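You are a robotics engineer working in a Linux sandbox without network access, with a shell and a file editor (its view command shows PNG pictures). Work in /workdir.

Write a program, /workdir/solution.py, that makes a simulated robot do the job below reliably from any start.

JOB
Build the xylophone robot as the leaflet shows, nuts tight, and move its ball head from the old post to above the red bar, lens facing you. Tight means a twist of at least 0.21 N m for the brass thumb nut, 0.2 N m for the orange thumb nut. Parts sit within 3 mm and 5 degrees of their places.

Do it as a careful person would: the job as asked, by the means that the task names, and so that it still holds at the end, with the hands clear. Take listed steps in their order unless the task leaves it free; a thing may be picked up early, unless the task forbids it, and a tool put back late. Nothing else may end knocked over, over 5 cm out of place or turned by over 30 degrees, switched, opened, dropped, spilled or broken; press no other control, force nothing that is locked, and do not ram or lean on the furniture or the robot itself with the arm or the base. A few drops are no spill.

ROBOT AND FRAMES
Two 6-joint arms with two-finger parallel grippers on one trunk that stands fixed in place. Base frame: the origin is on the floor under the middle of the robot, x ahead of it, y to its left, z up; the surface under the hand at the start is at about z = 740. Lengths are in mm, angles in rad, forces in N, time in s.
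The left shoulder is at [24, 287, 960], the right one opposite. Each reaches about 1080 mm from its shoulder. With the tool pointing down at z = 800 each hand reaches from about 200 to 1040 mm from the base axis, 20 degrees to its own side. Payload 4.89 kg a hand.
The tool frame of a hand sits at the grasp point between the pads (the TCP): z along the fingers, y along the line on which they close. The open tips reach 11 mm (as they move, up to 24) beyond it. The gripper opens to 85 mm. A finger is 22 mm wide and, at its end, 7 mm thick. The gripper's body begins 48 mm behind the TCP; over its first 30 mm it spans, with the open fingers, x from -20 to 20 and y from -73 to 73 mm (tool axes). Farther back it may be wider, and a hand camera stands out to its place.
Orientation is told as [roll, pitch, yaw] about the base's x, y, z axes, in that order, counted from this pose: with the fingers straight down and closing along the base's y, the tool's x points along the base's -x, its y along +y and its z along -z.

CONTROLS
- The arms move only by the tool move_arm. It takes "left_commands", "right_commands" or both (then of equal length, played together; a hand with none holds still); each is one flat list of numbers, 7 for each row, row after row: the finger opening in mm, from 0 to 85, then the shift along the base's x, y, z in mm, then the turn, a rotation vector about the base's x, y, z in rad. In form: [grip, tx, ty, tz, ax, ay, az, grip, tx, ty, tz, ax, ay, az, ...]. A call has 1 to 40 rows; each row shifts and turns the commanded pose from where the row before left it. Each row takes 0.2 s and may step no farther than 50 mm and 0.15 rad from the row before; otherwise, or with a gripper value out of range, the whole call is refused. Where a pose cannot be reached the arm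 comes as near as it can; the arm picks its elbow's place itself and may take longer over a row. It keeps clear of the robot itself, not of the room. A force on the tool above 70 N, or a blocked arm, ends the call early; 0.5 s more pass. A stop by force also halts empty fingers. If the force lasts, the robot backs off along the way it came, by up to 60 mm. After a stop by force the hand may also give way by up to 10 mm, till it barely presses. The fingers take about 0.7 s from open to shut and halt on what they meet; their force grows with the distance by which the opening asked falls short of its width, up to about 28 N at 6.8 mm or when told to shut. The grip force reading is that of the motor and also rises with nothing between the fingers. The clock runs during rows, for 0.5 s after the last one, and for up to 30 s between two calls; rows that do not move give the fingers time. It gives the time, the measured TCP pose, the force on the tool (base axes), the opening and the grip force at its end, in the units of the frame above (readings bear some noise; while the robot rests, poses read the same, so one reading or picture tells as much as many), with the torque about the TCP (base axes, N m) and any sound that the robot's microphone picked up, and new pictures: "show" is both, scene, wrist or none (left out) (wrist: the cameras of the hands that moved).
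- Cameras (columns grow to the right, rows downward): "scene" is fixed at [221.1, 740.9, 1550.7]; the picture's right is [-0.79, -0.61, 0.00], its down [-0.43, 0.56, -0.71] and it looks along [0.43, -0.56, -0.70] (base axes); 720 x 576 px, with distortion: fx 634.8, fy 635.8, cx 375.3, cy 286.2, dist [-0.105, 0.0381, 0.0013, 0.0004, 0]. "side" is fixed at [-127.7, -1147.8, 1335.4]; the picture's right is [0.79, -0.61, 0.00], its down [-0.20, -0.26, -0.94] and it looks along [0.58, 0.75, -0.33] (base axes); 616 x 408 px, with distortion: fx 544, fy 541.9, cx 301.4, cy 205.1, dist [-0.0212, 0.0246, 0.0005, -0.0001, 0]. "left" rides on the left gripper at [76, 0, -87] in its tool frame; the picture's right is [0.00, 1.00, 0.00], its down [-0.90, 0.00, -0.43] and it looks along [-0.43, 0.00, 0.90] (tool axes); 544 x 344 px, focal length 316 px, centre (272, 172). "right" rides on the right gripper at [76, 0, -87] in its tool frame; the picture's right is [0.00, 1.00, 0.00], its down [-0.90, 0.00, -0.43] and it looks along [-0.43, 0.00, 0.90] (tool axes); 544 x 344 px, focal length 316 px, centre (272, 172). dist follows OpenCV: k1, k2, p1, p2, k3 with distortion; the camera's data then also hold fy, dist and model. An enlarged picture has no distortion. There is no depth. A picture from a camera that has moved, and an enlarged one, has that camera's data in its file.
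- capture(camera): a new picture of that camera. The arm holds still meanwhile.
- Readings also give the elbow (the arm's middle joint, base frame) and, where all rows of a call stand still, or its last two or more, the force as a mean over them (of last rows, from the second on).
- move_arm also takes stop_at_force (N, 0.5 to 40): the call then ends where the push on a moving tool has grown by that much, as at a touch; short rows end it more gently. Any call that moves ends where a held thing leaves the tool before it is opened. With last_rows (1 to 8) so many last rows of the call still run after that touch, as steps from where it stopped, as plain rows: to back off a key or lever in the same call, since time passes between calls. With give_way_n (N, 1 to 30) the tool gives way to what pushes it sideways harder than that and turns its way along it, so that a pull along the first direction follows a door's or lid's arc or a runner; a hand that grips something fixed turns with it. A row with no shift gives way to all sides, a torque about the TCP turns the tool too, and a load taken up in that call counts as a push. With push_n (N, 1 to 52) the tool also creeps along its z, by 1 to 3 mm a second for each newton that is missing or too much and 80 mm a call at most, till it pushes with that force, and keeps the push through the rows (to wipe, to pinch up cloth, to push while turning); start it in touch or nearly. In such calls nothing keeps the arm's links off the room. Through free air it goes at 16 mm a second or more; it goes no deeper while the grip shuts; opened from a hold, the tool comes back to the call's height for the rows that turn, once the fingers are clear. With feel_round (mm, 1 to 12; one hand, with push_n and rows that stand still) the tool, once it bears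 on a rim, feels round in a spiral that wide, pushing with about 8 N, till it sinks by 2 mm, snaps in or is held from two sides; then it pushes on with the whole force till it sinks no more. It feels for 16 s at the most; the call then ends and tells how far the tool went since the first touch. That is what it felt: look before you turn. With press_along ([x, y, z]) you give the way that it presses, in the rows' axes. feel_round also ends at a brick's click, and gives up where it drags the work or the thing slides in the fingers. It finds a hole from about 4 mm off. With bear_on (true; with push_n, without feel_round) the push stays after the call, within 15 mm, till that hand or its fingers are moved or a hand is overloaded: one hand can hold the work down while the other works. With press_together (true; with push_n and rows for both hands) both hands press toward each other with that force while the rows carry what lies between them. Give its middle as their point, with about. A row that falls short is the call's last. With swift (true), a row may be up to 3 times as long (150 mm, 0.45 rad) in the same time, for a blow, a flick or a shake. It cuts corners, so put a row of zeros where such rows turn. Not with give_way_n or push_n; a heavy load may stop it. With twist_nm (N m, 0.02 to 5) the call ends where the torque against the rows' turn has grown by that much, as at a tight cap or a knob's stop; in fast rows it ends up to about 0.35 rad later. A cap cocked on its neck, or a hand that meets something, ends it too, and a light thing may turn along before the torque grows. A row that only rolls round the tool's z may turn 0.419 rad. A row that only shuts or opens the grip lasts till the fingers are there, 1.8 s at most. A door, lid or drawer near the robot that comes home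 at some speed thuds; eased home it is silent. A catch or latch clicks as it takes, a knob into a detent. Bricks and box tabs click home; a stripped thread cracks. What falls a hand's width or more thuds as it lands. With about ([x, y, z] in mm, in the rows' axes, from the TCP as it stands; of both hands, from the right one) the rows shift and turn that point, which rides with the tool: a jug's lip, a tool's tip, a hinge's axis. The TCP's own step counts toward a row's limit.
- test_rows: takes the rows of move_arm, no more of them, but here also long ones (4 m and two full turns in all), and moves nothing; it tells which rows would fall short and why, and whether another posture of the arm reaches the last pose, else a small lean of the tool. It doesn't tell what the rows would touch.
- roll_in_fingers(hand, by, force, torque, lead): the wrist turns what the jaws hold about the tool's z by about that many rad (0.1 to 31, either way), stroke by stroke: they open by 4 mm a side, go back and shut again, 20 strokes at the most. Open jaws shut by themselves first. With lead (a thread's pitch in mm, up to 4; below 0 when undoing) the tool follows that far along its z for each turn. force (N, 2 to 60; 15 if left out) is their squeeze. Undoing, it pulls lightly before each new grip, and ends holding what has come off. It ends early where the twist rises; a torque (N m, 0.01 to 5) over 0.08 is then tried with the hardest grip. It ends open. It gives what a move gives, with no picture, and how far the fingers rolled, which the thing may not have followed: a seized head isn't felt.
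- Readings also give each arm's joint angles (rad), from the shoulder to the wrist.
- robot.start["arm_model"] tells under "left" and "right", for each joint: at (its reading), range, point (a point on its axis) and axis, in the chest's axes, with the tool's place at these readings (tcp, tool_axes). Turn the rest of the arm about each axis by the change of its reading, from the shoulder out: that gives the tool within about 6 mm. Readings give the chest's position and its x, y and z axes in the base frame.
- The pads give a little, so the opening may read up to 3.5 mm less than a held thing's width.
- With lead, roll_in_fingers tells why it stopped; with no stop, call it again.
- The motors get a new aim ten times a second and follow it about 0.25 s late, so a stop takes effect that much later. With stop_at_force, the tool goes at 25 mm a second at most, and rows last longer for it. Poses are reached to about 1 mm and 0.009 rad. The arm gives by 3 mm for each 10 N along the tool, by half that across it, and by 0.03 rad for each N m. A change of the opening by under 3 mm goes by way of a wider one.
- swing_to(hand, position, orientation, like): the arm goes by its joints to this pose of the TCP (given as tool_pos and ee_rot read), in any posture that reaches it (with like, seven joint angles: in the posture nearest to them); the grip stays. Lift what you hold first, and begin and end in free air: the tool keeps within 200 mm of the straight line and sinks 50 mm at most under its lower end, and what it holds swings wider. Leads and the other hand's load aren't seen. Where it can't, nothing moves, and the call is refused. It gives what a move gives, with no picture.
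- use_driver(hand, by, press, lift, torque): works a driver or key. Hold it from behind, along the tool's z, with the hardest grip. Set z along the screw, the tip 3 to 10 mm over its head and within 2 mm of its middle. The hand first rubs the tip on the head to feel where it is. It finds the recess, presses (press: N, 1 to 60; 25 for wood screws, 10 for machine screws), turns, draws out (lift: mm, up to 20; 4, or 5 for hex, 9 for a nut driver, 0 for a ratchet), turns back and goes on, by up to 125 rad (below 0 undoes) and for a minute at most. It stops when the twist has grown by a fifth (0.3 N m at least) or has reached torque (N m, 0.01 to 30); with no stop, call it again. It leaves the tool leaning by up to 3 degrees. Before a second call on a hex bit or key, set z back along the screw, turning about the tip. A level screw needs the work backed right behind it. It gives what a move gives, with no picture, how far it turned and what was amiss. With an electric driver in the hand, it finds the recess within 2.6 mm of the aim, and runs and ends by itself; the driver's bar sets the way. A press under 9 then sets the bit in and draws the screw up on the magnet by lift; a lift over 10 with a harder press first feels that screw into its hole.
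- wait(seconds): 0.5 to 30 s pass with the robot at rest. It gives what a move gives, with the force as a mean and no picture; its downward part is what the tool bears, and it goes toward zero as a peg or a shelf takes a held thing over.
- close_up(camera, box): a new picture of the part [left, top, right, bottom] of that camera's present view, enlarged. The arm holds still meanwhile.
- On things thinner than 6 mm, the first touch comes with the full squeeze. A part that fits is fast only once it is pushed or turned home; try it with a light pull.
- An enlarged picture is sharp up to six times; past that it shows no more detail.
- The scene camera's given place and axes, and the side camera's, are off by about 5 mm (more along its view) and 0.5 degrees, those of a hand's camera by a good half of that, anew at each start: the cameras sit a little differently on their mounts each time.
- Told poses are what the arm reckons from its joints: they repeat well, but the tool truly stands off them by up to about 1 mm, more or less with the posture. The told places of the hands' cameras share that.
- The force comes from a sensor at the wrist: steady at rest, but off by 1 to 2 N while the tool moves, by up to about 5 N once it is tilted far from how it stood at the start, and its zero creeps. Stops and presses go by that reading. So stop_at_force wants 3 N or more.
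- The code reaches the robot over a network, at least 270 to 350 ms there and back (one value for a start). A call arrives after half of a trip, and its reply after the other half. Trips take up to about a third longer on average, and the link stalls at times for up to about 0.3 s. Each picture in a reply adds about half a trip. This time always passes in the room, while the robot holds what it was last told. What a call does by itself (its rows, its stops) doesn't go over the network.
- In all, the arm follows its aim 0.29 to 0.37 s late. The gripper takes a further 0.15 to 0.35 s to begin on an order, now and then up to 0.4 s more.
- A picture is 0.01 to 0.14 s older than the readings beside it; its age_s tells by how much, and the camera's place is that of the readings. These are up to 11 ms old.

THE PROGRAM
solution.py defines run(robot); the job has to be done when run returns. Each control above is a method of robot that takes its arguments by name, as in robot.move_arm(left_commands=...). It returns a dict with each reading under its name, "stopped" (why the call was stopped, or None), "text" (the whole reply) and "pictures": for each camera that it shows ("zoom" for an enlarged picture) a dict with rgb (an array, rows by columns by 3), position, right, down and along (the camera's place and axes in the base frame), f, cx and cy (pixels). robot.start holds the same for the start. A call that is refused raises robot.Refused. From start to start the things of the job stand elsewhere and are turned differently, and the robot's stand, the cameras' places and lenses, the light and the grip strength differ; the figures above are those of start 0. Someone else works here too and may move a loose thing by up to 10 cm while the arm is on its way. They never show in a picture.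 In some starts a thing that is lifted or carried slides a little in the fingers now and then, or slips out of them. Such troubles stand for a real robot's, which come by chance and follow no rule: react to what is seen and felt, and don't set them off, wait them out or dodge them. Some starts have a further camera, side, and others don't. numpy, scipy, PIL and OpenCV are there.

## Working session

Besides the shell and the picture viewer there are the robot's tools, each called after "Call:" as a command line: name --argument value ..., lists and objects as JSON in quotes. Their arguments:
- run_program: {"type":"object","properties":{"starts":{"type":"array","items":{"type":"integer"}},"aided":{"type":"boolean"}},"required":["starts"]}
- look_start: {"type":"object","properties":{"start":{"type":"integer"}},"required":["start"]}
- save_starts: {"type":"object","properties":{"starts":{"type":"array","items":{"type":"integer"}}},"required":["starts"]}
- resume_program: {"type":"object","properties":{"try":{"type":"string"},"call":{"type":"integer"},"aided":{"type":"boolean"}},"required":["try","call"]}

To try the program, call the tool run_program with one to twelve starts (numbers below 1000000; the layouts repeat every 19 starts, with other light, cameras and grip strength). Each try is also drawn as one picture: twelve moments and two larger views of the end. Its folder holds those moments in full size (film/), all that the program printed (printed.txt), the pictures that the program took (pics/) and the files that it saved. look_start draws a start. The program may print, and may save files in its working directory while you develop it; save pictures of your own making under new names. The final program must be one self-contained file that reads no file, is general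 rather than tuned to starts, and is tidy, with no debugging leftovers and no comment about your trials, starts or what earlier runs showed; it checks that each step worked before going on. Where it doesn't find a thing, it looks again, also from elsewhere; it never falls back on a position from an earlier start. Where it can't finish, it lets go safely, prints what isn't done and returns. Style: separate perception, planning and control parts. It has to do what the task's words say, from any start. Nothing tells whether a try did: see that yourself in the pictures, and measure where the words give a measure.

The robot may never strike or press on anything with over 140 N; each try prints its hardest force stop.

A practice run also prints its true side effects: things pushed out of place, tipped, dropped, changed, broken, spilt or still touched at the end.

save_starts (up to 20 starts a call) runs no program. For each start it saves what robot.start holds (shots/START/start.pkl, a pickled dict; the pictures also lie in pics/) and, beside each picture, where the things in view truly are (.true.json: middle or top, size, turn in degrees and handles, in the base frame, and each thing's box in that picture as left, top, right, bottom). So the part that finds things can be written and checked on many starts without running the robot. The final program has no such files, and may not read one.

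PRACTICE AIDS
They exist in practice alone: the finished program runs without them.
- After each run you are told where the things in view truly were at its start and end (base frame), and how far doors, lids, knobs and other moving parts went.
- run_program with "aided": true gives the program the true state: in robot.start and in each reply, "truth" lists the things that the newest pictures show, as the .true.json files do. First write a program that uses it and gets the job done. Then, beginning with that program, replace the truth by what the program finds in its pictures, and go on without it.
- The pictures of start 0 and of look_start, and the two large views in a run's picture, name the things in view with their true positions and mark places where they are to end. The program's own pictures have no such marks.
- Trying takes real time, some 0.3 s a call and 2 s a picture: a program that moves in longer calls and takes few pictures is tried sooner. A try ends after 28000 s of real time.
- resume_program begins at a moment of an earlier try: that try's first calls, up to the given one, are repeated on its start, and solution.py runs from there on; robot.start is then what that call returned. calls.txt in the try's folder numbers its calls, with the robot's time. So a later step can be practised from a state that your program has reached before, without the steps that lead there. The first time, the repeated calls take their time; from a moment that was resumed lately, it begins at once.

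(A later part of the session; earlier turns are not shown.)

```bash
cd /workdir; ls runs | tail -15; wc -l dev/src/*.py; cat dev/fl.sh; cat dev/lg.sh
```

```text
021_start2
021_start5
022_start0
023_start0
024_start0
025_start20
025_start21
025_start24
025_start26
025_start29
025_start32
025_start33
025_start34
025_start35
025_start37
  290 dev/src/1_geometry.py
  255 dev/src/2_catalogue.py
  310 dev/src/3_perception.py
  270 dev/src/4_search.py
  358 dev/src/5_planning.py
  288 dev/src/6_control.py
  243 dev/src/7_job.py
 2014 total
#!/bin/bash
# usage: fl.sh run from-pattern to-pattern [lines]
/workdir/dev/lg.sh /workdir/runs/$1/log.txt ${5:-170} | sed -n "/$2/,/$3/p" | grep -E 'PRINT|spot|plan|search|set_down|take|review|fit_in|inserted|STEP|heard: [^N]|TOUCH|ROLL' | grep -v '!!' | sed 's/rpy//g; s/ -0\. / 0 /g; s/\. / /g; s/\.\]/]/g' | head -${4:-40}
#!/bin/bash
sed -e "s/stopped in row \([0-9]*\) ([a-z]* hand): the force on the tool changed.*heard/TOUCH r\1 heard/" -e "s/ heard: None//" -e "s/stop: None//" -e "s/   */ /g" -e "s/'//g" "$1" | grep -v '^\[[0-9]*\] scene' | cut -c1-${2:-200}
```

```bash
cd /workdir; cat dev/src/7_job.py
```

```text
# ======================================================================================
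# The job
# ======================================================================================

SURVEY = {
    "left": [(40, 90), (150, 450), (-70, 450), (-290, 430), (-290, 60)],
    "right": [(40, -20), (150, -310), (-70, -310), (-290, -290)],
}
CALIBRATION = [(400, 0, 0), (215, 0, 0), (225, 1.4, 0), (225, 0, 0.35), (225, -1.4, 0),
               (225, 0, -0.45)]  # distance, yaw and pitch


class Builder:
    def __init__(self, robot):
        self.robot, self.scene = robot, Scene()
        self.arms = [Arm(robot, side, self.scene) for side in ("left", "right")]
        self.built = {"xylophone": self.scene.bodies[0]}

    def use(self, arm):
        """Gets the other arm out of this one's way."""
        for other in self.arms:
            if other is not arm:
                other.park()
        return arm

    def find_bench(self):
        """A first guess of where the xylophone stands, by its red bar."""
        pictures = [self.robot.start["pictures"][arm.side] for arm in self.arms]
        places = [(arm, x, y * arm.reach.sign) for x in (520, 680, 400) for y in (130, 350)
                  for arm in self.arms]
        while pictures or places:
            if not pictures:
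                arm, x, y = places.pop(0)
                arm.move(tool_pose((x, y, 1130)))
                pictures.append(arm.picture())
            picture = pictures.pop()
            frame = find_red_bar(View(picture, told_pose(picture), None, []), 740)
            if frame is not None:
                return frame
        raise Setback("the xylophone is not to be seen")

    def calibrate_arm(self, arm):
        target = np.array([-40, 85 + 55 * arm.reach.sign, 40])
        for nearer in (0, 20):
            views = [arm.view_of(arm.face(target, distance - nearer, yaw=yaw, pitch=pitch),
                                 self.scene.bodies[:1]) for distance, yaw, pitch in CALIBRATION]
            arm.frame, arm.mount, support = calibrate(views, arm.frame, arm.mount)
            if support > 0.65:
                return
        raise Setback("the pictures do not fit the xylophone")

    def overview(self, arm, **wishes):
        return [(arm, self.use(arm).face(np.r_[place, 0], 430, **wishes))
                for place in SURVEY[arm.side]]

    def get_to_know_the_table(self):
        frame = self.find_bench()
        head, leaflet = Body("head", HEAD_AT_START, True), Body("leaflet", pose((60, 60, 0)), True)
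        self.scene.bodies += [head, leaflet]
        shots = []
        for arm in self.arms:
            arm.frame = frame
        for arm in self.arms[::-1]:
            self.use(arm).set_grip(85)
            self.calibrate_arm(arm)
            shots += self.overview(arm)
        views = [arm.view_of(picture, [head, leaflet]) for arm, picture in shots]
        leaflet.T = find_leaflet([views[0], views[len(SURVEY["right"])]]).T
        head.T = follow(head, views, 3, PI).T
        review(self.scene, [arm.view_of(picture) for arm, picture in shots], table_points(3))

    def look_at(self, place, distance, turn=0.0):
        """Views of a place from three sides."""
        arm = self.use(min(self.arms, key=lambda arm: norm(arm.reach.shoulder - place)))
        return [arm.view_of(arm.face(place, distance, yaw=yaw + turn, pitch=pitch))
                for yaw, pitch in ((-1.2, -0.3), (0, 0.3), (1.2, -0.3))]

    def bear_out(self, guess, turn):
        """Takes a close look at what may be a fallen part, and adds it to the scene if it is."""
        views = self.look_at(guess.middle, 220, turn)
        spots = spots_around(guess.middle, 10 + guess.shape.radius / 2)
        found = find_fallen(self.scene, ways_to_lie(guess.kind), views, spots)
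        if found and found[0].sureness > 0.42:
            found[0].examined = True
            self.scene.bodies.append(found[0])
            return True
        return False

    def search(self, kind, turn):
        """Looks for a missing part, first where it was last, and then all over the table."""
        clue, self.scene.clue, ruled_out = self.scene.clue, None, []
        rests = ways_to_lie(kind)
        likely = [rest for rest in rests if lies_flat(*rest)]
        for place in [None] if clue is None else [clue * [1, 1, 0], None]:
            if place is None:
                shots = [shot for arm in self.arms for shot in self.overview(arm, yaw=turn)]
                views, near = [arm.view_of(picture) for arm, picture in shots], table_points(3)
            else:
                views, near = self.look_at(place, 380, turn), spots_around(place, 200)
            for some, spots, least in ((likely, table_points(3), 0.38), (rests, near, 0.25)):
                for guess in find_fallen(self.scene, some, views, spots)[:3]:
                    if guess.sureness > least and not any(overlap(guess, x) for x in ruled_out):
                        if self.bear_out(guess, turn):
                            return
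                        ruled_out.append(guess)

    def goal_of(self, step):
        """The step's place, moved along with the play that its parent has taken up."""
        play = self.built[step.parent].T @ inv(PLACES[step.parent])
        return shifted(step.place, apply(play, step.place[:3, 3]) - step.place[:3, 3])

    def pick_up(self, step):
        """Takes a part for the step once a look from just above it has borne the plan out."""
        looked_at = None
        for _ in range(8):
            plan = plan_step(self.scene, self.arms, step, self.goal_of(step))
            if plan is None:
                raise Setback(f"no {step.kind} is seen that the hands can take")
            arm, body, hover = self.use(plan.arm), plan.body, backed_off(plan.grasp.tool, HOVER)
            if looked_at is body and is_near(hover, arm.tool, 25):
                arm.take(body, plan.grasp)
                return plan
            arm.grip, looked_at = float(plan.grasp.opening), body
            arm.travel(hover)
            review(self.scene, [arm.view_of(arm.picture())], spots_around(body.middle, 110))
            if body not in self.scene.bodies or (body.sureness < 0.55 and not body.examined):
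                self.scene.lose(body)
                raise Setback(f"the {step.kind} is not as it was seen")
        raise Setback(f"no firm plan is found for the {step.kind}")

    def remeasure(self, body, arm, picture):
        """Takes up the play that a built part has on its seat."""
        fit = refine(body.shape, body.T, [arm.view_of(picture, [body])],
                     (0.3, 0.3, 0, 0, 0, 0.015), body.T, (3, 2, 1.2, 0.7, 0.5))
        if fit.support > 0.6:
            body.T = fit.T

    def fit_part(self, step, plan):
        """Takes the held part to its place and puts it in."""
        arm, spin = plan.arm, inv(self.goal_of(step)) @ plan.goal
        for _ in range(4):
            tool = self.goal_of(step) @ spin @ inv(arm.load.T)
            arm.travel(shifted(tool, -(step.entry + 14) * step.way))
            picture = arm.picture()
            arm.register(picture)
            if step.parent != "xylophone":
                self.remeasure(self.built[step.parent], arm, picture)
            goal = self.goal_of(step) @ spin
            if not arm.check_load():
                break
            tool = goal @ inv(arm.load.T)
            if lean_of(tool) > step.lean:
                break
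            if not can_put(self.scene, arm.reach, None, tool, arm.opening, step.way, step.entry):
                break
            if arm.insert(step, goal):
                return goal
        raise Setback(f"the {step.name} did not go in")

    def confirm(self, step, arm, goal, is_fast):
        """Looks whether the part that the hand has left sits in its place."""
        body, views = Body(step.kind, goal, fixed=True), []
        self.scene.bodies.append(body)
        for tolerance, yaw, pitch in ((1.5, None, None), (2.2, -0.6, -0.45), (2.8, 0.9, -0.3)):
            if views:
                arm.face(body.middle, 210, yaw=yaw, pitch=pitch)
            arm.register(arm.picture())
            views.append(arm.view_of(arm.picture(body.middle, body.shape.radius + 15), [body]))
            fit = fit_in_place(step.kind, goal, step.way, views)
            if step.kind == "carriage":
                fit = fit._replace(T=likeliest_twin(step.kind, fit.T, views))
            if (is_fast and fit.support > 0.55 and norm((fit.T - goal)[:3, 3]) < tolerance
                    and norm(turn_between(goal, fit.T)) < 0.07):
                body.T = shifted(fit.T, (goal - fit.T)[2, 3] * Z)
                self.built[step.name] = body
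                return
        if fit.support > 0.55:
            body.T, body.fixed, body.askew, body.thread = fit.T, False, True, step.thread
            body.exit = ((goal - fit.T)[:3, 3] @ step.way - step.entry - 6) * step.way
            raise Setback(f"the {step.name} is not fast in its place")
        self.scene.lose(body)
        raise Setback(f"the {step.name} is not seen in its place")

    def clear_hand(self, arm):
        """Sets down whatever the hand holds."""
        if arm.load:
            body = Body(arm.load.kind, arm.tool @ arm.load.T)
            found = plan_setting_down(self.scene, arm.reach, body, arm.load.T, arm.opening,
                                      free_places(self.scene, arm.reach, body), body.T)
            if found:
                arm.set_down(found[1])
            else:
                self.scene.lose(arm.lower())

    def attempt(self, step):
        plan = self.pick_up(step)
        arm = plan.arm
        if not plan.is_final:
            return arm.set_down(plan.goal)
        goal = self.fit_part(step, plan)
        if step.thread:
            return self.confirm(step, arm, goal, arm.tighten(step.thread))
        self.scene.bodies.remove(arm.let_go())
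        return self.confirm(step, arm, goal, True)

    def do(self, step):
        for body in self.scene.bodies:
            if body.kind == step.kind and body not in self.built.values():
                body.fixed = False
        for number in range(10):
            try:
                for arm in self.arms:
                    self.clear_hand(arm)
                if sum(body.kind == step.kind for body in self.scene.bodies) < KIT[step.kind].count:
                    self.search(step.kind, 0.4 * ((number + 1) % 3 - 1))
                self.attempt(step)
            except Setback as setback:
                print(setback)
            if step.name in self.built:
                return
        raise Setback(f"giving up on the {step.name}")

    def withdraw(self):
        """Lets go of whatever is held, and takes both hands away."""
        for arm in sorted(self.arms, key=lambda arm: arm.parked):
            for action in (self.clear_hand, Arm.lower, Arm.park):
                try:
                    action(arm)
                except (Setback, self.robot.Refused) as trouble:
                    print(trouble)


def run(robot):
    builder = Builder(robot)
    try:
        builder.get_to_know_the_table()
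        for step in STEPS:
            builder.do(step)
    except (Setback, robot.Refused) as trouble:
        print(trouble)
    builder.withdraw()
    undone = [step.name for step in STEPS if step.name not in builder.built]
    print("not done: " + ", ".join(undone) if undone else "the xylophone robot is built")
```

```bash
cd /workdir; cat dev/src/6_control.py
```

```text
# ======================================================================================
# Control
# ======================================================================================

PUSH = 9  # N; a part slides in the fingers when it is pushed much harder
GIVE = 0.3  # mm that the arm gives along the tool for each N


class Setback(Exception):
    """A step did not work out; it may be tried again."""


class Arm:
    """One arm with its gripper and camera, commanded in the bench frame."""

    def __init__(self, robot, side, scene):
        self.robot, self.side, self.scene = robot, side, scene
        self.reply = robot.start
        self.frame = np.eye(4)  # the bench frame, as this arm finds it in the robot's frame
        self.mount = np.eye(4)  # how the camera truly sits, from where it is told to
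        self.bias = np.zeros(3)  # from the tool's reading to where the camera's data put it
        self.aim = self.sensed()  # the commanded pose, in the robot's frame
        self.grip = float(self.opening)
        self.load = None  # the held Body, with its pose in the tool's frame
        self.width = 0  # the opening at which it was gripped
        self.parked = False
        self.missed = []  # poses that it has fallen short of

    def read(self, name):
        return np.array(self.reply[f"{self.side}_{name}"], float)

    def sensed(self):
        return pose(self.read("tool_pos") + self.bias, *self.read("ee_rot")[::-1]) @ DOWN

    @property
    def tool(self):
        return inv(self.frame) @ self.sensed()

    @property
    def force(self):
        return self.read("contact_force") @ self.frame[:3, :3]

    @property
    def reach(self):
        start = self.robot.start
        shoulder = np.add(start["chest position"], start["arm_model"][self.side]["point"][0])
        return Reach(self.side, apply(inv(self.frame), shoulder), self.scene, self.missed)

    @property
    def opening(self):
        return int(np.clip(round(float(self.read("gripper_width"))), 0, 85))

    @property
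    def skin(self):
        held = [apply(self.load.T, self.load.shape.skin(4))] if self.load else []
        return np.concatenate([hand_skin(max(self.opening, int(self.grip)))] + held)

    def play(self, poses, **options):
        """Moves through the poses, one row each; tells why the move was stopped, if it was."""
        self.parked, before = False, self.tool
        for first in range(0, len(poses), 40):
            path = [self.aim] + [self.frame @ T for T in poses[first:first + 40]]
            rows = [float(number) for A, B in zip(path, path[1:])
                    for number in (self.grip, *(B - A)[:3, 3], *turn_between(A, B))]
            self.reply = self.robot.move_arm(**{f"{self.side}_commands": rows}, **options)
            stopped = self.reply["stopped"]
            self.aim = self.sensed() if stopped or "push_n" in options else path[-1]
            if self.load and (self.opening < 0.7 * self.width or "left the" in str(stopped)):
                self.give_up_load(before)
            if stopped:
                return stopped
        return None

    def give_up_load(self, before):
        """Notes where the held part was lost, on the way from an earlier pose of the tool."""
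        kind, self.load = self.load.kind, None
        back = (before - self.tool)[:3, 3]
        self.scene.clue = self.tool[:3, 3] + back * min(0.5, 130 / (norm(back) + 1))
        self.set_grip(min(85, self.width + 8))
        raise Setback(f"the {kind} slipped out of the fingers")

    def move(self, *goals, step=42, **options):
        poses = [inv(self.frame) @ self.aim]
        for goal in goals:
            poses += self.reach.steps(poses[-1], goal, step, 0.12) + [goal]
        return self.play(poses[1:-1], **options)

    def stand(self, rows, **options):
        return self.play([inv(self.frame) @ self.aim] * rows, **options)

        self.grip = float(opening)
        self.stand(3)

    def travel(self, goal):
        self.settle()
        for margin in (12, 4):
            route = plan_route(self.scene, self.reach, self.skin, self.tool, goal, margin)
            if route is not None:
                break
        else:
            raise Setback("there is no free way for the hand")
        stopped = self.move(*route, step=26 if self.load else 42) if route else None
        if stopped:
            raise Setback(f"the arm was stopped on its way ({stopped})")
        if not is_near(self.tool, goal, 8, 0.06):
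            self.missed.append(goal)
            raise Setback("the arm fell short of where it was to go")

    def park(self):
        if not self.parked:
            self.travel(inv(self.frame) @ tool_pose((430, 620 * self.reach.sign, 1120)))
        self.parked = True

    def view_of(self, picture, skip=()):
        told = inv(self.frame) @ told_pose(picture)
        tool = told @ inv(CAMERA_MOUNT)
        blockers = [(fingers(self.opening), tool)]
        blockers += [(body.shape, body.T) for body in self.scene.bodies
                     if body.fixed and body not in skip]
        if self.load and self.load not in skip:
            blockers.append((self.load.shape, tool @ self.load.T))
        return View(picture, told @ self.mount, tool, blockers)

    def picture(self, at=None, radius=None):
        """The camera's whole view, or an enlargement of what is within a radius of a point."""
        if at is None:
            picture = self.robot.capture(camera=self.side)["pictures"][self.side]
        else:
            local = apply(inv(self.tool @ CAMERA_MOUNT), at)
            depth = max(local[2], 30)
            half = PICTURE / 2 * np.clip(2 * radius * FOCAL / depth / PICTURE[1], 1 / 6, 0.999)
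            middle = np.clip(PICTURE / 2 + FOCAL * local[:2] / depth, half, PICTURE - half)
            box = [float(edge) for edge in np.r_[middle - half, middle + half]]
            picture = self.robot.close_up(camera=self.side, box=box)["pictures"]["zoom"]
        self.bias += (told_pose(picture) @ inv(CAMERA_MOUNT) - self.sensed())[:3, 3] / 2
        return picture

    def settle(self):
        """In free air, takes the pose that the tool has come to as the commanded one."""
        self.aim = shifted(self.aim, (self.sensed() - self.aim)[:3, 3])
        if norm(turn_between(self.aim, self.sensed())) > 0.008:
            self.aim = self.sensed()

    def face(self, target, distance, **wishes):
        """Takes the camera to where it has the target in view, and gives its picture."""
        options = viewpoints(self.scene, self.reach, self.skin, target, distance, **wishes)
        for T in itertools.islice(options, 4):
            with contextlib.suppress(Setback):
                self.travel(T)
                return self.picture()
        raise Setback("there is no place to look from")

    def register(self, picture):
        """Takes up the small error that the arm has in its present posture."""
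        base = self.scene.bodies[0]
        fit = refine(base.shape, base.T, [self.view_of(picture, [base])], (1, 1, 0.4, 0, 0, 0),
                     reaches=(2, 1.2, 0.7))
        if fit.support > 0.5 and fit.seen > 80:
            self.frame = self.frame @ fit.T

    def check_load(self):
        """Measures how the held part sits in the fingers now."""
        load = self.load
        picture = self.picture(apply(self.tool, load.middle), load.shape.radius + 12)
        fit = fit_in_hand(load, self.view_of(picture, [load]), self.opening)
        if fit.support > 0.5:
            load.T = fit.T
        return fit.support > 0.5

    def take(self, body, grasp):
        """Comes down on a part from above its grasp, grips it and lifts it."""
        self.grip = float(grasp.opening)
        top = apply(body.T, body.shape.corners)[:, 2].max()
        above = np.clip(top + 30 - grasp.tool[2, 3], 15, HOVER)
        self.move(backed_off(grasp.tool, above))
        self.settle()
        if self.move(grasp.tool, step=5, stop_at_force=5):
            if norm((self.tool - grasp.tool)[:3, 3]) > 2.5:
                self.move(backed_off(grasp.tool, HOVER))
                self.scene.lose(body)
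                raise Setback(f"the fingers met something on the way to the {body.kind}")
            self.move(backed_off(self.tool, 1.5))
        self.set_grip(0)
        if abs(self.opening - grasp.width) > 3.5:
            self.set_grip(grasp.opening)
            self.move(backed_off(grasp.tool, HOVER))
            self.scene.lose(body)
            raise Setback(f"the fingers did not close on the {body.kind}")
        self.scene.bodies.remove(body)
        self.load, self.width = Body(body.kind, inv(self.tool) @ body.T), self.opening
        self.load.T[1, 3] = (inv(grasp.tool) @ body.T)[1, 3]
        if body.thread:
            self.roll(-1, body.thread, torque=2 * body.thread.torque)
            self.set_grip(0)
        free = shifted(self.tool if body.thread else grasp.tool, body.exit)
        self.move(free, backed_off(free, 25), step=15)

    def let_go(self):
        """Opens the fingers and draws them back; gives the part as it was left."""
        body, self.load = Body(self.load.kind, self.tool @ self.load.T), None
        self.scene.bodies.append(body)
        self.set_grip(self.opening + 8)
        self.move(backed_off(self.tool, 20), backed_off(self.tool, HOVER), step=20)
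        return body

    def lower(self):
        """Lowers the held part, if any, until it touches, and lets go; gives it as it was left."""
        if not self.load:
            return None
        height = lowest(self.load.shape, self.tool @ self.load.T)
        self.settle()
        self.move(shifted(self.tool, -(height + 4) * Z), step=3, stop_at_force=3)
        return self.let_go()

    def set_down(self, goal):
        """Puts the held part on the table."""
        self.travel(shifted(goal @ inv(self.load.T), 30 * Z))
        self.check_load()
        self.move(shifted(goal @ inv(self.load.T), 15 * Z))
        body = self.lower()
        body.T = goal
        if not lies_flat(body.kind, goal):
            self.scene.lose(body)

    def press(self, way, left_to_go, **options):
        """Pushes the held part on along a way for as long as it goes, and eases off again."""
        way_for_robot = [float(x) for x in self.frame[:3, :3] @ way]
        for _ in range(4):
            before = left_to_go()
            self.stand(8, push_n=PUSH, press_along=way_for_robot, **options)
            if before - left_to_go() < 4 or left_to_go() < -1.5 or "feel_round" in options:
                break
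        give = GIVE * (0.5 + 0.5 * abs(way @ self.tool[:3, 2]))
        self.move(shifted(self.tool, -(PUSH - 2) * give * way))
        self.aim = self.sensed()

    def insert(self, step, goal):
        """Feels the held part into its place, or else draws it out again; tells if it went in."""
        def standing_out():
            return (goal - self.tool @ self.load.T)[:3, 3] @ way

        def draw_out(clearance):
            self.move(shifted(self.tool, (standing_out() - step.entry - clearance) * way), step=5)

        enough = step.entry - 2.5 if step.thread else 2.5
        tool, way = goal @ inv(self.load.T), step.way
        sideways = way[2] == 0
        self.settle()
        # A level push that misses its hole would tip the carriage over, so the hole is felt for.
        for rise in (0, 2, -2, 4, -4) if sideways else (0,):
            self.move(shifted(tool, rise * Z - (step.entry + 4) * way), step=10)
            self.move(shifted(tool, rise * Z + 2 * way), step=4 - sideways, stop_at_force=4)
            if not sideways or standing_out() < step.entry - 8:
                break
            draw_out(4)
        else:
            return False
        if standing_out() > 0.5:
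            self.press(way, standing_out, give_way_n=1.5)
        if standing_out() > enough and not sideways:
            self.press(way, standing_out, feel_round=3)
            self.press(way, standing_out, give_way_n=1.5)
        self.check_load()
        if -3 < standing_out() < enough:
            return True
        draw_out(14)
        return False

    def roll(self, sense, thread, **options):
        """Turns a nut along its thread until something stops it; tells what did."""
        for _ in range(6):
            self.reply = self.robot.roll_in_fingers(
                hand=self.side, by=31 * sense, lead=thread.pitch * sense, **options)
            if self.reply["stopped"]:
                break
        self.aim = self.sensed()
        return str(self.reply["stopped"])

    def tighten(self, thread):
        """Turns the held nut down and leaves it; tells whether it took the torque."""
        self.load = None
        stopped = self.roll(1, thread, torque=thread.torque)
        self.grip = float(self.opening)
        self.move(backed_off(self.tool, HOVER), step=20)
        return "torque asked for" in stopped
```

```bash
cd /workdir; cat dev/src/5_planning.py
```

```text
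# ======================================================================================
# Planning
# ======================================================================================

DOWN = np.diag([-1.0, 1.0, -1.0, 1.0])


def tool_pose(place, yaw=0.0, pitch=0.0):
    """At no yaw and pitch the fingers point down and the camera is on the robot's side."""
    return pose(place, yaw, pitch) @ DOWN


@functools.lru_cache(None)
def hand_skin(opening):
    return np.r_[fingers(opening).skin(4), HAND_BACK.skin(12)]


class Reach:
    """The poses that one arm can take."""

    def __init__(self, side, shoulder, scene, missed):
        self.sign, self.shoulder, self.scene = (1 if side == "left" else -1), shoulder, scene
        self.missed = missed  # poses that the arm has fallen short of

    def wrist(self, place, along):
        """The axis of the wrist's middle joint, and how far the arm is stretched."""
        point = place - 242 * along - self.shoulder
        offset = np.arcsin(133 / max(133, np.hypot(*point[:2])))
        azimuth = np.arctan2(point[1], point[0]) + self.sign * offset
        x, y = -np.sin(azimuth), np.cos(azimuth)
        normal, axis = np.array([x, y, 0]), np.array([[0, 0, y], [0, 0, -x], [-y, x, 0]]) @ along
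        axis /= norm(axis)
        return axis, norm(point + 100 * axis - normal * (normal @ point))

    def roll(self, T):
        axis = self.wrist(T[:3, 3], T[:3, 2])[0]
        return np.arctan2(axis @ T[:3, 1], axis @ T[:3, 0])

    def allows(self, T, leeway=0.0):
        """Whether the pose is well within the joints' ranges, with the wrist clear of things."""
        axis, stretch = self.wrist(T[:3, 3], T[:3, 2])
        wrist = T[:3, 3] - 242 * T[:3, 2]
        joint = wrist + 100 * axis
        room = 100 if joint[2] > 260 else min(joint[2], self.scene.gap(joint[None], enough=100))
        return (290 - 60 * leeway < stretch < 805 + 6 * leeway and room > 95 - 20 * leeway
                and abs(self.roll(T)) < 2.92 + 0.08 * leeway
                and self.sign * (self.shoulder - wrist)[1] < 680 + 50 * leeway
                and (leeway or not any(is_near(T, other, 40) for other in self.missed)))

    def between(self, A, B, shares):
        """Poses on the straight way from A to B that keep the last joint within its range."""
        poses, rolls = [], (self.roll(A), self.roll(B))
        for share in shares:
            mixed = A + share * (B - A)
            place, along = mixed[:3, 3], unit(mixed[:3, 2])
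            unrolled = from_axes(place, np.cross(along, self.wrist(place, along)[0]), along)
            poses.append(unrolled @ pose(yaw=-rolls[0] - share * (rolls[1] - rolls[0])))
        return poses

    def steps(self, A, B, length, angle):
        """The way from A to B in steps of at most this length and angle."""
        count = int(max(norm(B[:3, 3] - A[:3, 3]) / length, norm(turn_between(A, B)) / angle)) + 1
        for _ in range(4):
            poses = self.between(A, B, np.arange(1, count + 1) / count)
            widest = max(norm(turn_between(*pair)) for pair in zip([A] + poses, poses))
            if widest <= angle:
                break
            count = int(count * min(4, widest / angle)) + 1
        return poses


class Scene:
    """All that is known to stand on the table."""

    def __init__(self):
        self.bodies = [Body("xylophone", np.eye(4), fixed=True)]
        self.clue = None  # where a part was last known to be that has gone missing

    def loose(self, kind=None):
        return [body for body in self.bodies if not body.fixed and kind in (None, body.kind)]

    def lose(self, body):
        """Forgets a part that is not as it seemed, so that it is looked for again."""
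        if body in self.bodies:
            self.bodies.remove(body)
        self.clue = body.middle

    def gap(self, points, skip=(), enough=30.0):
        """The least distance from the points to any thing or to the wall behind the table."""
        low, high = points.min(0), points.max(0)
        least = min(enough, TABLE[1, 0] + 25 - high[0])
        for body in self.bodies:
            shape, middle = body.shape, body.middle
            if body in skip or norm(middle - middle.clip(low, high)) > shape.radius + least:
                continue
            local = apply(inv(body.T), points)
            near = (abs(local - shape.middle) < np.ptp(shape.corners, axis=0) / 2 + enough).all(1)
            if near.any():
                least = min(least, shape.distance(local[near]).min())
        return least


def plan_route(scene, reach, skin, start, goal, margin=12.0):
    """Tool poses that lead from start to goal with the skin's points clear of everything.

    Longer ways go high enough to pass over loose parts that are not where they were seen.
    """
    def gap(T):
        points = apply(T, skin)
        return min(scene.gap(points), points[:, 2].min())

    known, ends = {}, [(T[:3, 3], gap(T) - 1.5) for T in (start, goal)]

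    def needed(T):
        """The margin, or less near an end of the way that is closer to things itself."""
        return min(margin, *(there + max(0, norm(T[:3, 3] - place) - 60) / 4
                             + norm(T[:2, 3] - place[:2]) / 8 for place, there in ends))

    def is_clear(A, B):
        key = A.tobytes() + B.tobytes()
        if key not in known:
            poses = reach.steps(A, B, 10, 0.08)
            known[key] = (all(reach.allows(T, leeway=1) for T in poses[len(poses) // 8:])
                          and all(gap(T) > needed(T) for T in poses[::-3] + poses))
        return known[key]

    def exits(T, height):
        """Ways from a pose up to a height, each with its drawback."""
        rise = max(0, height - T[2, 3])
        toward = unit((reach.shoulder - T[:3, 3]) * [1, 1, 0])
        ways = [(pull / 2, [shifted(T, rise * Z + pull * toward)]) for pull in (0, 70, 180)]
        if rise > 40:
            half = backed_off(T, rise / 2)
            ways += [(20 + pull / 2, [half, shifted(half, rise / 2 * Z + pull * toward)])
                     for pull in (0, 90)]
        return ways

    low, high = sorted((start[2, 3], goal[2, 3]))
    if norm((goal - start)[:2, 3]) > 30:
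        low = max(low, 68 - min((skin @ T[2, :3]).min() for T in (start, goal)))
        high = max(low, high)
    routes = []
    for height in [low, high, *np.arange(high + 25, 400, 35)]:
        for (cost, up), (more, down) in itertools.product(exits(start, height), exits(goal, height)):
            route = [start, *up, *down[::-1], goal]
            length = sum(norm(B[:3, 3] - A[:3, 3]) for A, B in zip(route, route[1:]))
            routes.append((length + height + cost + more, route))
    for _, route in sorted(routes, key=by_cost):
        legs = [(A, B) for A, B in zip(route, route[1:]) if not np.allclose(A, B)]
        if all(is_clear(*leg) for leg in legs):
            return [leg[1] for leg in legs]
    return None


def viewpoints(scene, reach, skin, target, distance, yaw=0.0, pitch=0.0, row=120):
    """Free tool poses, the nearest to the wished one first, that show target in a picture row."""
    ray = unit(np.array([0, (row - PICTURE[1] / 2) / FOCAL, 1]))
    in_tool = apply(CAMERA_MOUNT, distance * ray)
    changes = grid(span(3.0, 0.5), span(0.6, 0.15))
    for more_yaw, more_pitch in sorted(changes, key=lambda c: abs(c[0]) + 2.5 * abs(c[1])):
        T = tool_pose(target, yaw + more_yaw, pitch + more_pitch) @ pose(-in_tool)
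        points = apply(T, skin)
        if reach.allows(T) and min(scene.gap(points), points[:, 2].min()) > 20:
            yield T


HOVER = 65  # how far back from its grasp the hand stops to look
Grasp = namedtuple("Grasp", "cost tool width opening")
Plan = namedtuple("Plan", "cost arm body grasp goal is_final")


def by_cost(option):
    return option[0]


def backed_off(tool, by):
    return shifted(tool, -by * tool[:3, 2])


def lean_of(tool):
    return np.arccos(np.clip(-tool[2, 2], -1, 1))


def strain(reach, tool):
    stretch = reach.wrist(tool[:3, 3], tool[:3, 2])[1]
    return stretch / 300 + max(0, stretch - 760, 400 - stretch) / 25 + 0.3 * abs(reach.roll(tool))


def hand_gap(scene, tool, opening, skip):
    """The least distance of the hand from the table and from all things but one."""
    points = apply(tool, hand_skin(opening))
    return scene.gap(points, [skip], 12) if points[:, 2].min() > 1.5 else -1.0


def nip_poses(body, nip, leans, offsets):
    """Tool poses that hold a body at a nip, each with its drawback."""
    across, point = body.T[:3, :3] @ nip.axis, apply(body.T, nip.point)
    if abs(across[2]) > 0.55:
        return
    for y, lean, dip, offset in itertools.product((across, -across), leans, (7, 4, 2), offsets):
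        cos, sin = np.cos(lean), np.sin(lean)
        aside = (11 - dip / (cos + abs(sin))) * np.clip(lean / 0.5, -1, 1) + offset
        if abs(aside) < 8.5:
            behind_tip = (dip - 11 * abs(sin) + aside * sin) / cos
            in_tool = np.array([-aside, 0, fingertip(nip.width) - max(behind_tip, 2)])
            upright = from_axes(point, y, unit(y * y[2] - Z))
            cost = nip.cost + 4 * abs(lean) + 8 * abs(y[2]) + (7 - dip) ** 2 / 3 + abs(offset) / 2
            yield upright @ pose(pitch=lean) @ pose(-in_tool), cost


def free_grasps(scene, body, tool, width, cost):
    """The grasps at a tool pose whose open fingers come down clear of everything."""
    for play in (14, 7):
        opening = int(min(85, width + play))
        gap = hand_gap(scene, tool, opening, body)
        if gap > 1.5:
            gap = min(gap, *(hand_gap(scene, backed_off(tool, by), opening, body)
                             for by in (15, 35, HOVER)))
        if gap > 1.5 and body.shape.distance(apply(inv(body.T) @ tool, hand_skin(opening))).min() > 1.5:
            yield Grasp(cost + max(0, 9 - gap) ** 2 / 12 + (14 - play) / 5, tool, width, opening)
        if gap > 9:
            return


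def plan_grasps(scene, arm, body, nips, leans=(0,), offsets=(0,)):
    """Yields the grasps of a body that an arm can reach, the best first."""
    reach, now, ready = arm.reach, arm.tool, []
    options = [Grasp(cost + strain(reach, tool) + 0.4 * norm(turn_between(now, tool)), tool, nip.width, 0)
               for nip in nips for tool, cost in nip_poses(body, nip, leans, offsets)]
    for cost, tool, width, _ in sorted(options, key=by_cost):
        while ready and ready[0].cost < cost:
            yield ready.pop(0)
        if reach.allows(tool) and reach.allows(backed_off(tool, HOVER)):
            ready = sorted([*ready, *free_grasps(scene, body, tool, width, cost)], key=by_cost)
    yield from ready


def can_put(scene, reach, body, tool, width, way, entry):
    """Whether the hand can bring a body to this pose of the tool, let go and leave."""
    poses = tool, shifted(tool, -(entry + 12) * way), backed_off(tool, HOVER)
    return (all(reach.allows(T) for T in poses)
            and all(hand_gap(scene, T, int(width + 8), body) > 1 for T in poses))


def spins(kind, goal):
    return [goal] if KIT[kind].repeats else [goal @ pose(yaw=yaw) for yaw in span(PI, PI / 12)]


def plan_fitting(scene, arm, body, step, goal, *freedom):
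    """The best way for an arm to take an upright body straight to its goal."""
    options, reach = [], arm.reach
    nips = [nip for nip in KIT[body.kind].nips if nip.firm and body.T[2, 2] > 0.95]
    for grasp in itertools.islice(plan_grasps(scene, arm, body, nips, *freedom), 60):
        for spun in spins(body.kind, goal):
            tool = spun @ inv(body.T) @ grasp.tool
            if lean_of(tool) < step.lean - 0.02 and reach.allows(tool):
                cost = grasp.cost + strain(reach, tool) + 1 + tool[0, 0]
                options.append((Plan(cost, arm, body, grasp, spun, True), tool))
    for plan, tool in sorted(options, key=lambda option: option[0].cost):
        if can_put(scene, reach, body, tool, plan.grasp.width, step.way, step.entry):
            return plan
    return None


def free_places(scene, reach, body):
    """Poses on the open table that an arm reaches with ease, near the body, with their drawbacks."""
    spots = at_height(grid(np.arange(-380, 100, 30.0), np.arange(-420, 560, 30.0)), 0)
    spots = spots[[330 < reach.wrist(spot + 30 * Z, -Z)[1] < 720 and reach.allows(tool_pose(spot + 30 * Z))
                   for spot in spots]]
    room = np.array([scene.gap(spot[None] + 5 * Z, [body], body.shape.radius + 65) for spot in spots])
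    spots = spots[np.argsort(norm(spots - body.middle, axis=1) / 10 - room)][:4]
    return [(k, pose(spot, yaw)) for k, spot in enumerate(spots) for yaw in span(PI, PI / 4)[1:]]


def can_right(scene, reach, body, goal):
    """Whether the hand could lean in from the top of a body that lies on its side at this pose."""
    place, yaw = apply(goal, body.shape.middle) + 25 * Z, np.arctan2(goal[1, 2], goal[0, 2])
    return any(reach.allows(T) and reach.allows(backed_off(T, HOVER + 20))
               and hand_gap(scene, T, 50, body) > 1
               for T in (tool_pose(place, yaw, 0.8), tool_pose(place, yaw + PI, -0.8)))


def plan_setting_down(scene, reach, body, held, width, places, liked, budget=np.inf):
    """Where to set down a body that is at this pose in the tool, as upright and as liked as can be.

    A link may be left leaning so far that it tips over onto its underside, and a nut or the
    collar a few mm over the table, if the fingertips touch first.
    """
    across, options = held[1, :3], []
    ups, hand = KIT[body.kind].rests, apply(inv(held), hand_skin(int(width + 8)))
    if not KIT[body.kind].repeats and abs(across[2]) < 0.5:
        ups = [Z, unit(np.cross(across, Z)), unit(np.cross(Z, across)), *ups[2:]]
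    elif body.kind.endswith("link"):
        ups = ups + [unit(0.8 * Z + side) for side in (Y, -Y)] + [unit(Z + X), unit(Z - X)]
    for up in ups:
        rise = max(0, (body.shape.corners @ up).min() - (hand @ up).min() + 1.6)
        lean = np.arccos(np.clip(-up @ held[2, :3], -1, 1))
        no_gain = up[2] < min(0.9, body.T[2, 2] + 0.5)
        least = 20 * norm(up - Z) + rise + 2 * lean + 40 * no_gain
        if least > budget or lean > 1.1 or rise > (6 if body.shape.radius < 20 else 0):
            continue
        rest = resting(body.shape, up)
        for drawback, place in places:
            goal = place @ rest
            tool = shifted(goal @ inv(held), rise * Z)
            drawback += KIT[body.kind].repeats * norm((liked - goal)[:3, :3]) / 2
            options.append((least + drawback + strain(reach, tool), goal, tool))
    for cost, goal, tool in sorted(options, key=by_cost):
        if (cost < budget and can_put(scene, reach, body, tool, width, -Z, 0)
                and (abs(goal[2, 2]) > 0.5 or can_right(scene, reach, body, goal))):
            return cost, goal
    return None


def plan_regrasp(scene, arm, body, goal):
    """The best way for an arm to take a body to an open place, and to right it if it lies."""
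    plan, reach = None, arm.reach
    places = free_places(scene, reach, body)
    for grasp in plan_grasps(scene, arm, body, KIT[body.kind].nips, span(1.05, 0.15), span(5, 5)):
        budget = plan.cost - grasp.cost - 6 if plan else np.inf
        if budget < (2 if body.T[2, 2] > -0.5 else 30):
            break
        held = inv(grasp.tool) @ body.T
        found = plan_setting_down(scene, reach, body, held, grasp.width, places, goal, budget)
        if found:
            plan = Plan(grasp.cost + found[0] + 4, arm, body, grasp, found[1], False)
    return plan


def plan_taking(scene, arms, bodies, step, goal):
    """Which of the bodies to take for a step, with which arm, how, and where to."""
    def rank(plan):
        nearness = norm(plan.body.middle - plan.arm.tool[:3, 3]) / 60
        return plan.cost + min(nearness, 4) + 40 * max(0, 0.55 - plan.body.sureness)

    def is_poor(plans):
        return not any(plan and plan.grasp.cost < 7 for plan in plans)

    pairs = list(itertools.product(arms, bodies))
    plans = [plan_regrasp(scene, arm, body, goal) for arm, body in pairs if body.askew]
    if any(plans):
        return min(filter(None, plans), key=rank)
    plans = [plan_fitting(scene, *pair, step, goal) for pair in pairs]
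    if is_poor(plans) and not step.thread:
        plans += [plan_fitting(scene, *pair, step, goal, span(0.3, 0.15), span(5, 5))
                  for pair in pairs]
    if is_poor(plans):
        plans += [plan_regrasp(scene, *pair, goal) for pair in pairs]
    return min(filter(None, plans), key=rank, default=None)


def plan_step(scene, arms, step, goal):
    """Parts that lie askew go first, by way of the open table, where their pose is certain."""
    bodies = scene.loose(step.kind)
    return (plan_taking(scene, arms, [body for body in bodies if body.askew], step, goal)
            or plan_taking(scene, arms, [body for body in bodies if not body.askew], step, goal))
```

```bash
cd /workdir; for s in 26 33 34 37; do echo == $s; grep -n 'PRINT' runs/025_start$s/log.txt | cut -c1-160; done; ls runs/025_start34 | head -30
```

```text
== 26
31:[87] PRINT the fingers did not close on the carriage
215:[368] PRINT the xylophone robot is built
== 33
11:[53] PRINT the fingers did not close on the carriage
178:[323] PRINT the upper link is not as it was seen
234:[399] PRINT the xylophone robot is built
== 34
41:[102] PRINT the solenoid slipped out of the fingers
158:[296] PRINT the brass nut slipped out of the fingers
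172:[322] PRINT the brass nut is not as it was seen
177:[331] PRINT the brass nut did not go in
257:[445] PRINT the xylophone robot is built
== 37
111:[203] PRINT the column is not as it was seen
205:[330] PRINT the xylophone robot is built
calls.txt
ck_130.pkl
ck_146.pkl
ck_174.pkl
ck_193.pkl
ck_214.pkl
ck_251.pkl
ck_268.pkl
ck_287.pkl
ck_357.pkl
ck_377.pkl
ck_398.pkl
ck_421.pkl
ck_46.pkl
ck_62.pkl
ck_78.pkl
ck_94.pkl
d_0046_review.pkl
d_0048_review.pkl
d_0055_hand.pkl
d_0058_hand.pkl
d_0062_place.pkl
d_0064_review.pkl
d_0071_hand.pkl
d_0074_hand.pkl
d_0078_place.pkl
d_0080_review.pkl
d_0087_hand.pkl
d_0090_hand.pkl
d_0094_place.pkl
```

```bash
cd /workdir; dev/lg.sh runs/025_start26/log.txt 200 | sed -n 18,40p; echo ======; dev/lg.sh runs/025_start33/log.txt 200 | sed -n 1,20p; echo =====; dev/lg.sh runs/025_start34/log.txt 200 | sed -n 150,190p
```

```text
[69] held [ 0.32 0. 32.03] rpy[-179.77 0.11 -179.87] w 28.0
[72] fit_in_hand carriage sup 0.98 seen 334 d [-0.66 -0.03 0.93] [-0. -0.16 -0.11]
[72] insert goal [ 2.2 165. 39.1] rpy[0. 0. 0.] base [738.22 99.63 778.46]
[74] move_arm right {stop_at_force: 4} t 157.3 pos [737.5, 98.8, 811.9] F [-0.2, 0.1, 1.1] w 28.0 stop: TOUCH r4
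[75] fit_in_hand carriage sup 0.98 seen 334 d [-0.1 -0.06 0.04] [-0.07 -0.02 -0.15]
[75] inserted True off [ 0.28 -0.47 0.17] rpy[-0.27 -0.18 0.27] F [-0.2 0.1 1.1]
[79] fit_in_place carriage sup 0.98 seen 361 d [ 0.15 -0.41 0.4 ] rpy[0. 0. 0.25]
[79] STEP carriage 3 cpu 23 t 162.1
[82] take left carriage [-251.59 527.04 -0. ] rpy[ 0. 0. -50.55] sure 0.79 cost 5.0 w 28 open 42 lean 0.00
[84] move_arm left {stop_at_force: 5} t 175.9 pos [486.1, 462.1, 772.3] F [0.3, 0.0, 0.2] w 41.6 
[87] !! take the fingers did not close on the carriage
[87] !! take the fingers did not close on the carriage
[87] PRINT the fingers did not close on the carriage
[87] search (carriage, 0.4) [-251.59 527.04 15.5 ]
[93] spot carriage 6 117480 cpu 30 0.65 [-163. 564. 16.] up [0. 0. 1.] | 0.49 [ 97. 218. 30.] up [1. 0. 0.]
[99] spot carriage 54 285 cpu 12 0.80 [-163. 565. 16.] up [0. 0. 1.]
[101] take left carriage [-162.45 565.19 0. ] rpy[ 0. 0. -59.01] sure 0.81 cost 1.8 w 28 open 42 lean 0.00
[103] move_arm left {stop_at_force: 5} t 259.1 pos [574.9, 499.6, 772.3] F [-0.4, 0.3, 0.2] w 42.0 
[105] held [ 0.11 0. 32.18] rpy[-179.77 0.12 179.85] w 28.0
[108] fit_in_hand carriage sup 0.98 seen 339 d [-0.41 0.12 0.84] [-0.04 0.03 0.05]
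[108] insert goal [ 2.2 231. 39.1] rpy[0. 0. 0.] base [738.52 165.03 779.84]
[110] move_arm left {stop_at_force: 4} t 272.9 pos [738.5, 165.3, 813.1] F [0.6, 0.9, 0.5] w 28.0 stop: TOUCH r4
[111] fit_in_hand carriage sup 0.97 seen 341 d [-0.18 0.03 0.12] [-0.08 -0.22 -0.09]
======
[14] calibrate sup 0.73
[36] calibrate sup 0.83
[46] left frame [734.92 -16.05 739.13] rpy[0. 0. 0.] mount [ 2.63 -1.76 -2.78] rpy[ 0.04 0.16 -0.13]
[46] right frame [735.92 -15.65 739.69] rpy[0. 0. 0.05] mount [-0.25 2.54 1.36] rpy[0.01 0.35 0.35]
[46] STEP carriage 1 cpu 21 t 85.0
[48] take left carriage [-125.51 516.76 0. ] rpy[0. 0. 8.34] sure 0.77 cost 1.6 w 28 open 42 lean 0.00
[50] move_arm left {stop_at_force: 5} t 111.5 pos [609.9, 501.1, 771.2] F [0.2, 0.4, 0.3] w 42.0 
[53] !! take the fingers did not close on the carriage
[53] !! take the fingers did not close on the carriage
[53] PRINT the fingers did not close on the carriage
[53] search (carriage, 0.4) [-125.51 516.76 15.5 ]
[59] spot carriage 6 117480 cpu 27 0.82 [-207. 469. 16.] up [0. 0. 1.] | 0.52 [ 98. 191. 30.] up [-1. 0. 0.]
[65] spot carriage 54 276 cpu 11 0.86 [-206. 469. 16.] up [0. 0. 1.]
[67] review -mallet[-126. 434. 17.]
[67] take left carriage [-206.57 468.35 0. ] rpy[ 0. 0. 14.04] sure 0.76 cost 3.0 w 28 open 42 lean 0.00
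[69] move_arm left {stop_at_force: 5} t 189.5 pos [528.2, 452.0, 770.6] F [0.0, 0.2, 0.4] w 42.4 
[71] held [-0.33 0. 31.27] rpy[-179.83 0. 179.88] w 27.9
[74] fit_in_hand carriage sup 0.97 seen 338 d [-0.69 -0.09 0.64] [-0.03 -0.39 0.16]
[74] insert goal [ 2.2 99. 39.1] rpy[0. 0. 0.] base [737.63 82.76 778.06]
[76] move_arm left {stop_at_force: 4} t 202.8 pos [737.6, 82.9, 810.7] F [0.1, 0.5, 0.6] w 27.9 stop: TOUCH r4
=====
[283] inserted True off [-0.01 0.19 1.01] rpy[-0.12 0.34 -0.08] F [-0.2 -0.1 3.5]
[287] fit_in_place lower link sup 0.97 seen 332 d [-0.12 0.14 0.05] rpy[ 0. 0. -0.14]
[287] STEP brass nut cpu 59 t 554.3
[290] take right brass nut [ 23.45 -454.01 0. ] rpy[ 0. 0. -0.37] sure 0.85 cost 2.2 w 29 open 43 lean 0.00
[292] move_arm right {stop_at_force: 5} t 568.3 pos [809.9, -370.7, 766.8] F [0.0, -0.7, 0.0] w 43.2 
[294] held [ 0.21 -0. 26.99] rpy[ 180. -0.17 -179.71] w 27.6
[295] move_arm right {} t 575.8 pos [801.1, -204.0, 900.2] F [-0.1, -0.8, -0.5] w 0.0 stop: stopped in row 14 (right hand): the held thing left the tool; the commanded pose is now the measured one hea
[296] PRINT the brass nut slipped out of the fingers
[296] search (brass nut, 0.4) [ 19.29 -370.3 116.04]
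[302] spot brass nut 3 117480 cpu 1 0.79 [ 56. -388. 8.] up [ 0. 0. -1.]
[308] spot brass nut 11 114 cpu 2 0.80 [ 56. -388. 8.] up [ 0. 0. -1.]
[308] plan regrasp right cost 48.3 lean 0.60 -> [ 70. -397.5 14.46] rpy[ 90. 75. 180.] cpu 7
[310] plan regrasp right cost 47.8 lean 0.60 -> [ 70. -397.5 14.46] rpy[ 90. 75. 180.] cpu 8
[310] take right brass nut [ 55.91 -388.49 15. ] rpy[180. 0. 0.39] sure 0.72 cost 7.3 w 29 open 43 lean 0.60
[312] move_arm right {stop_at_force: 5} t 627.7 pos [837.3, -307.5, 769.6] F [0.6, 1.7, -0.9] w 42.9 
[314] held [ 3.67 0. 15.34] rpy[ -9.88 -33.04 -161.86] w 29.7
[314] set_down [ 70. -397.5 14.46] rpy[ 90. 75. 180.]
[316] fit_in_hand brass nut sup 0.97 seen 278 d [ 0.02 -0.23 0.53] [-0.09 0.14 0.05]
[318] move_arm right {stop_at_force: 3} t 642.5 pos [857.6, -330.0, 762.3] F [-2.5, 3.1, -1.2] w 29.7 stop: TOUCH r7
[320] plan regrasp right cost 18.2 lean 0.75 -> [ 70. -390. 0.] rpy[ 0. 0. 90.] cpu 2
[322] review -brass nut[ 70. -390. 14.] +brass nut[ 70. -408. 8.]0.83
[322] PRINT the brass nut is not as it was seen
[324] take right brass nut [ 69.84 -408.16 0. ] rpy[ 0. 0. -0.65] sure 0.84 cost 2.5 w 29 open 43 lean 0.00
[326] move_arm right {stop_at_force: 5} t 664.4 pos [856.9, -325.7, 767.3] F [0.1, -0.9, 0.1] w 42.9 
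[328] held [ 0.82 0. 27.35] rpy[-179.84 -0.04 150.26] w 29.7
[331] fit_in_hand brass nut sup 0.94 seen 185 d [-0.47 -0.17 0.71] [ 0.01 -0.24 -0.01]
[331] PRINT the brass nut did not go in
[331] set_down [ 10. -240. 0.] rpy[ 0. 0. 45.]
[333] fit_in_hand brass nut sup 0.95 seen 185 d [-0.02 0.01 -0.02] [ 0.01 -0.1 -0.01]
[335] move_arm right {stop_at_force: 3} t 683.0 pos [797.0, -157.4, 767.3] F [0.1, -0.9, 0.4] w 29.7 stop: TOUCH r7
[339] take right brass nut [ 10.34 -240.57 0. ] rpy[ 0. 0. 44.96] sure 0.82 cost 2.3 w 29 open 43 lean 0.00
[341] move_arm right {stop_at_force: 5} t 694.2 pos [796.6, -157.7, 767.4] F [0.0, -0.9, 0.5] w 42.9 
[343] held [-1.03 -0. 26.9 ] rpy[179.64 0.05 149.69] w 29.7
[346] fit_in_hand brass nut sup 0.96 seen 184 d [-0.04 -0.23 -0.01] [-0.02 -0.11 -0. ]
[346] insert goal [ 0. 0. 106.1] rpy[ 0. 0. 45.] base [786.8 82.68 846.19]
[348] move_arm right {stop_at_force: 4} t 706.6 pos [785.4, 83.0, 880.8] F [0.1, -0.9, 0.3] w 29.7 stop: TOUCH r5
[349] move_arm right {push_n: 9, give_way_n: 1.5} t 709.1 pos [785.4, 83.0, 880.7] F [-0.9, -1.1, 8.7] w 29.1 
[351] fit_in_hand brass nut sup 0.96 seen 165 d [ 0.2 -0.01 -0.22] [-0.13 0.18 -0. ]
[351] inserted True off [ 0.06 -0.04 7.79] rpy[ 0.04 0.12 -0.15] F [-0.6 -0.6 4.2]
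[352] roll_in_fingers right {hand: right, by: 31, lead: 1.25, torque: 0.3} t 777.1 pos [786.3, 83.4, 876.5] F [-0.7, -0.6, 0.1] w 44.1 
[352] ROLL [0.09, -0.13, 0.01] {time: 777.1, fingers rolled: 18.151, strokes: 7}
```

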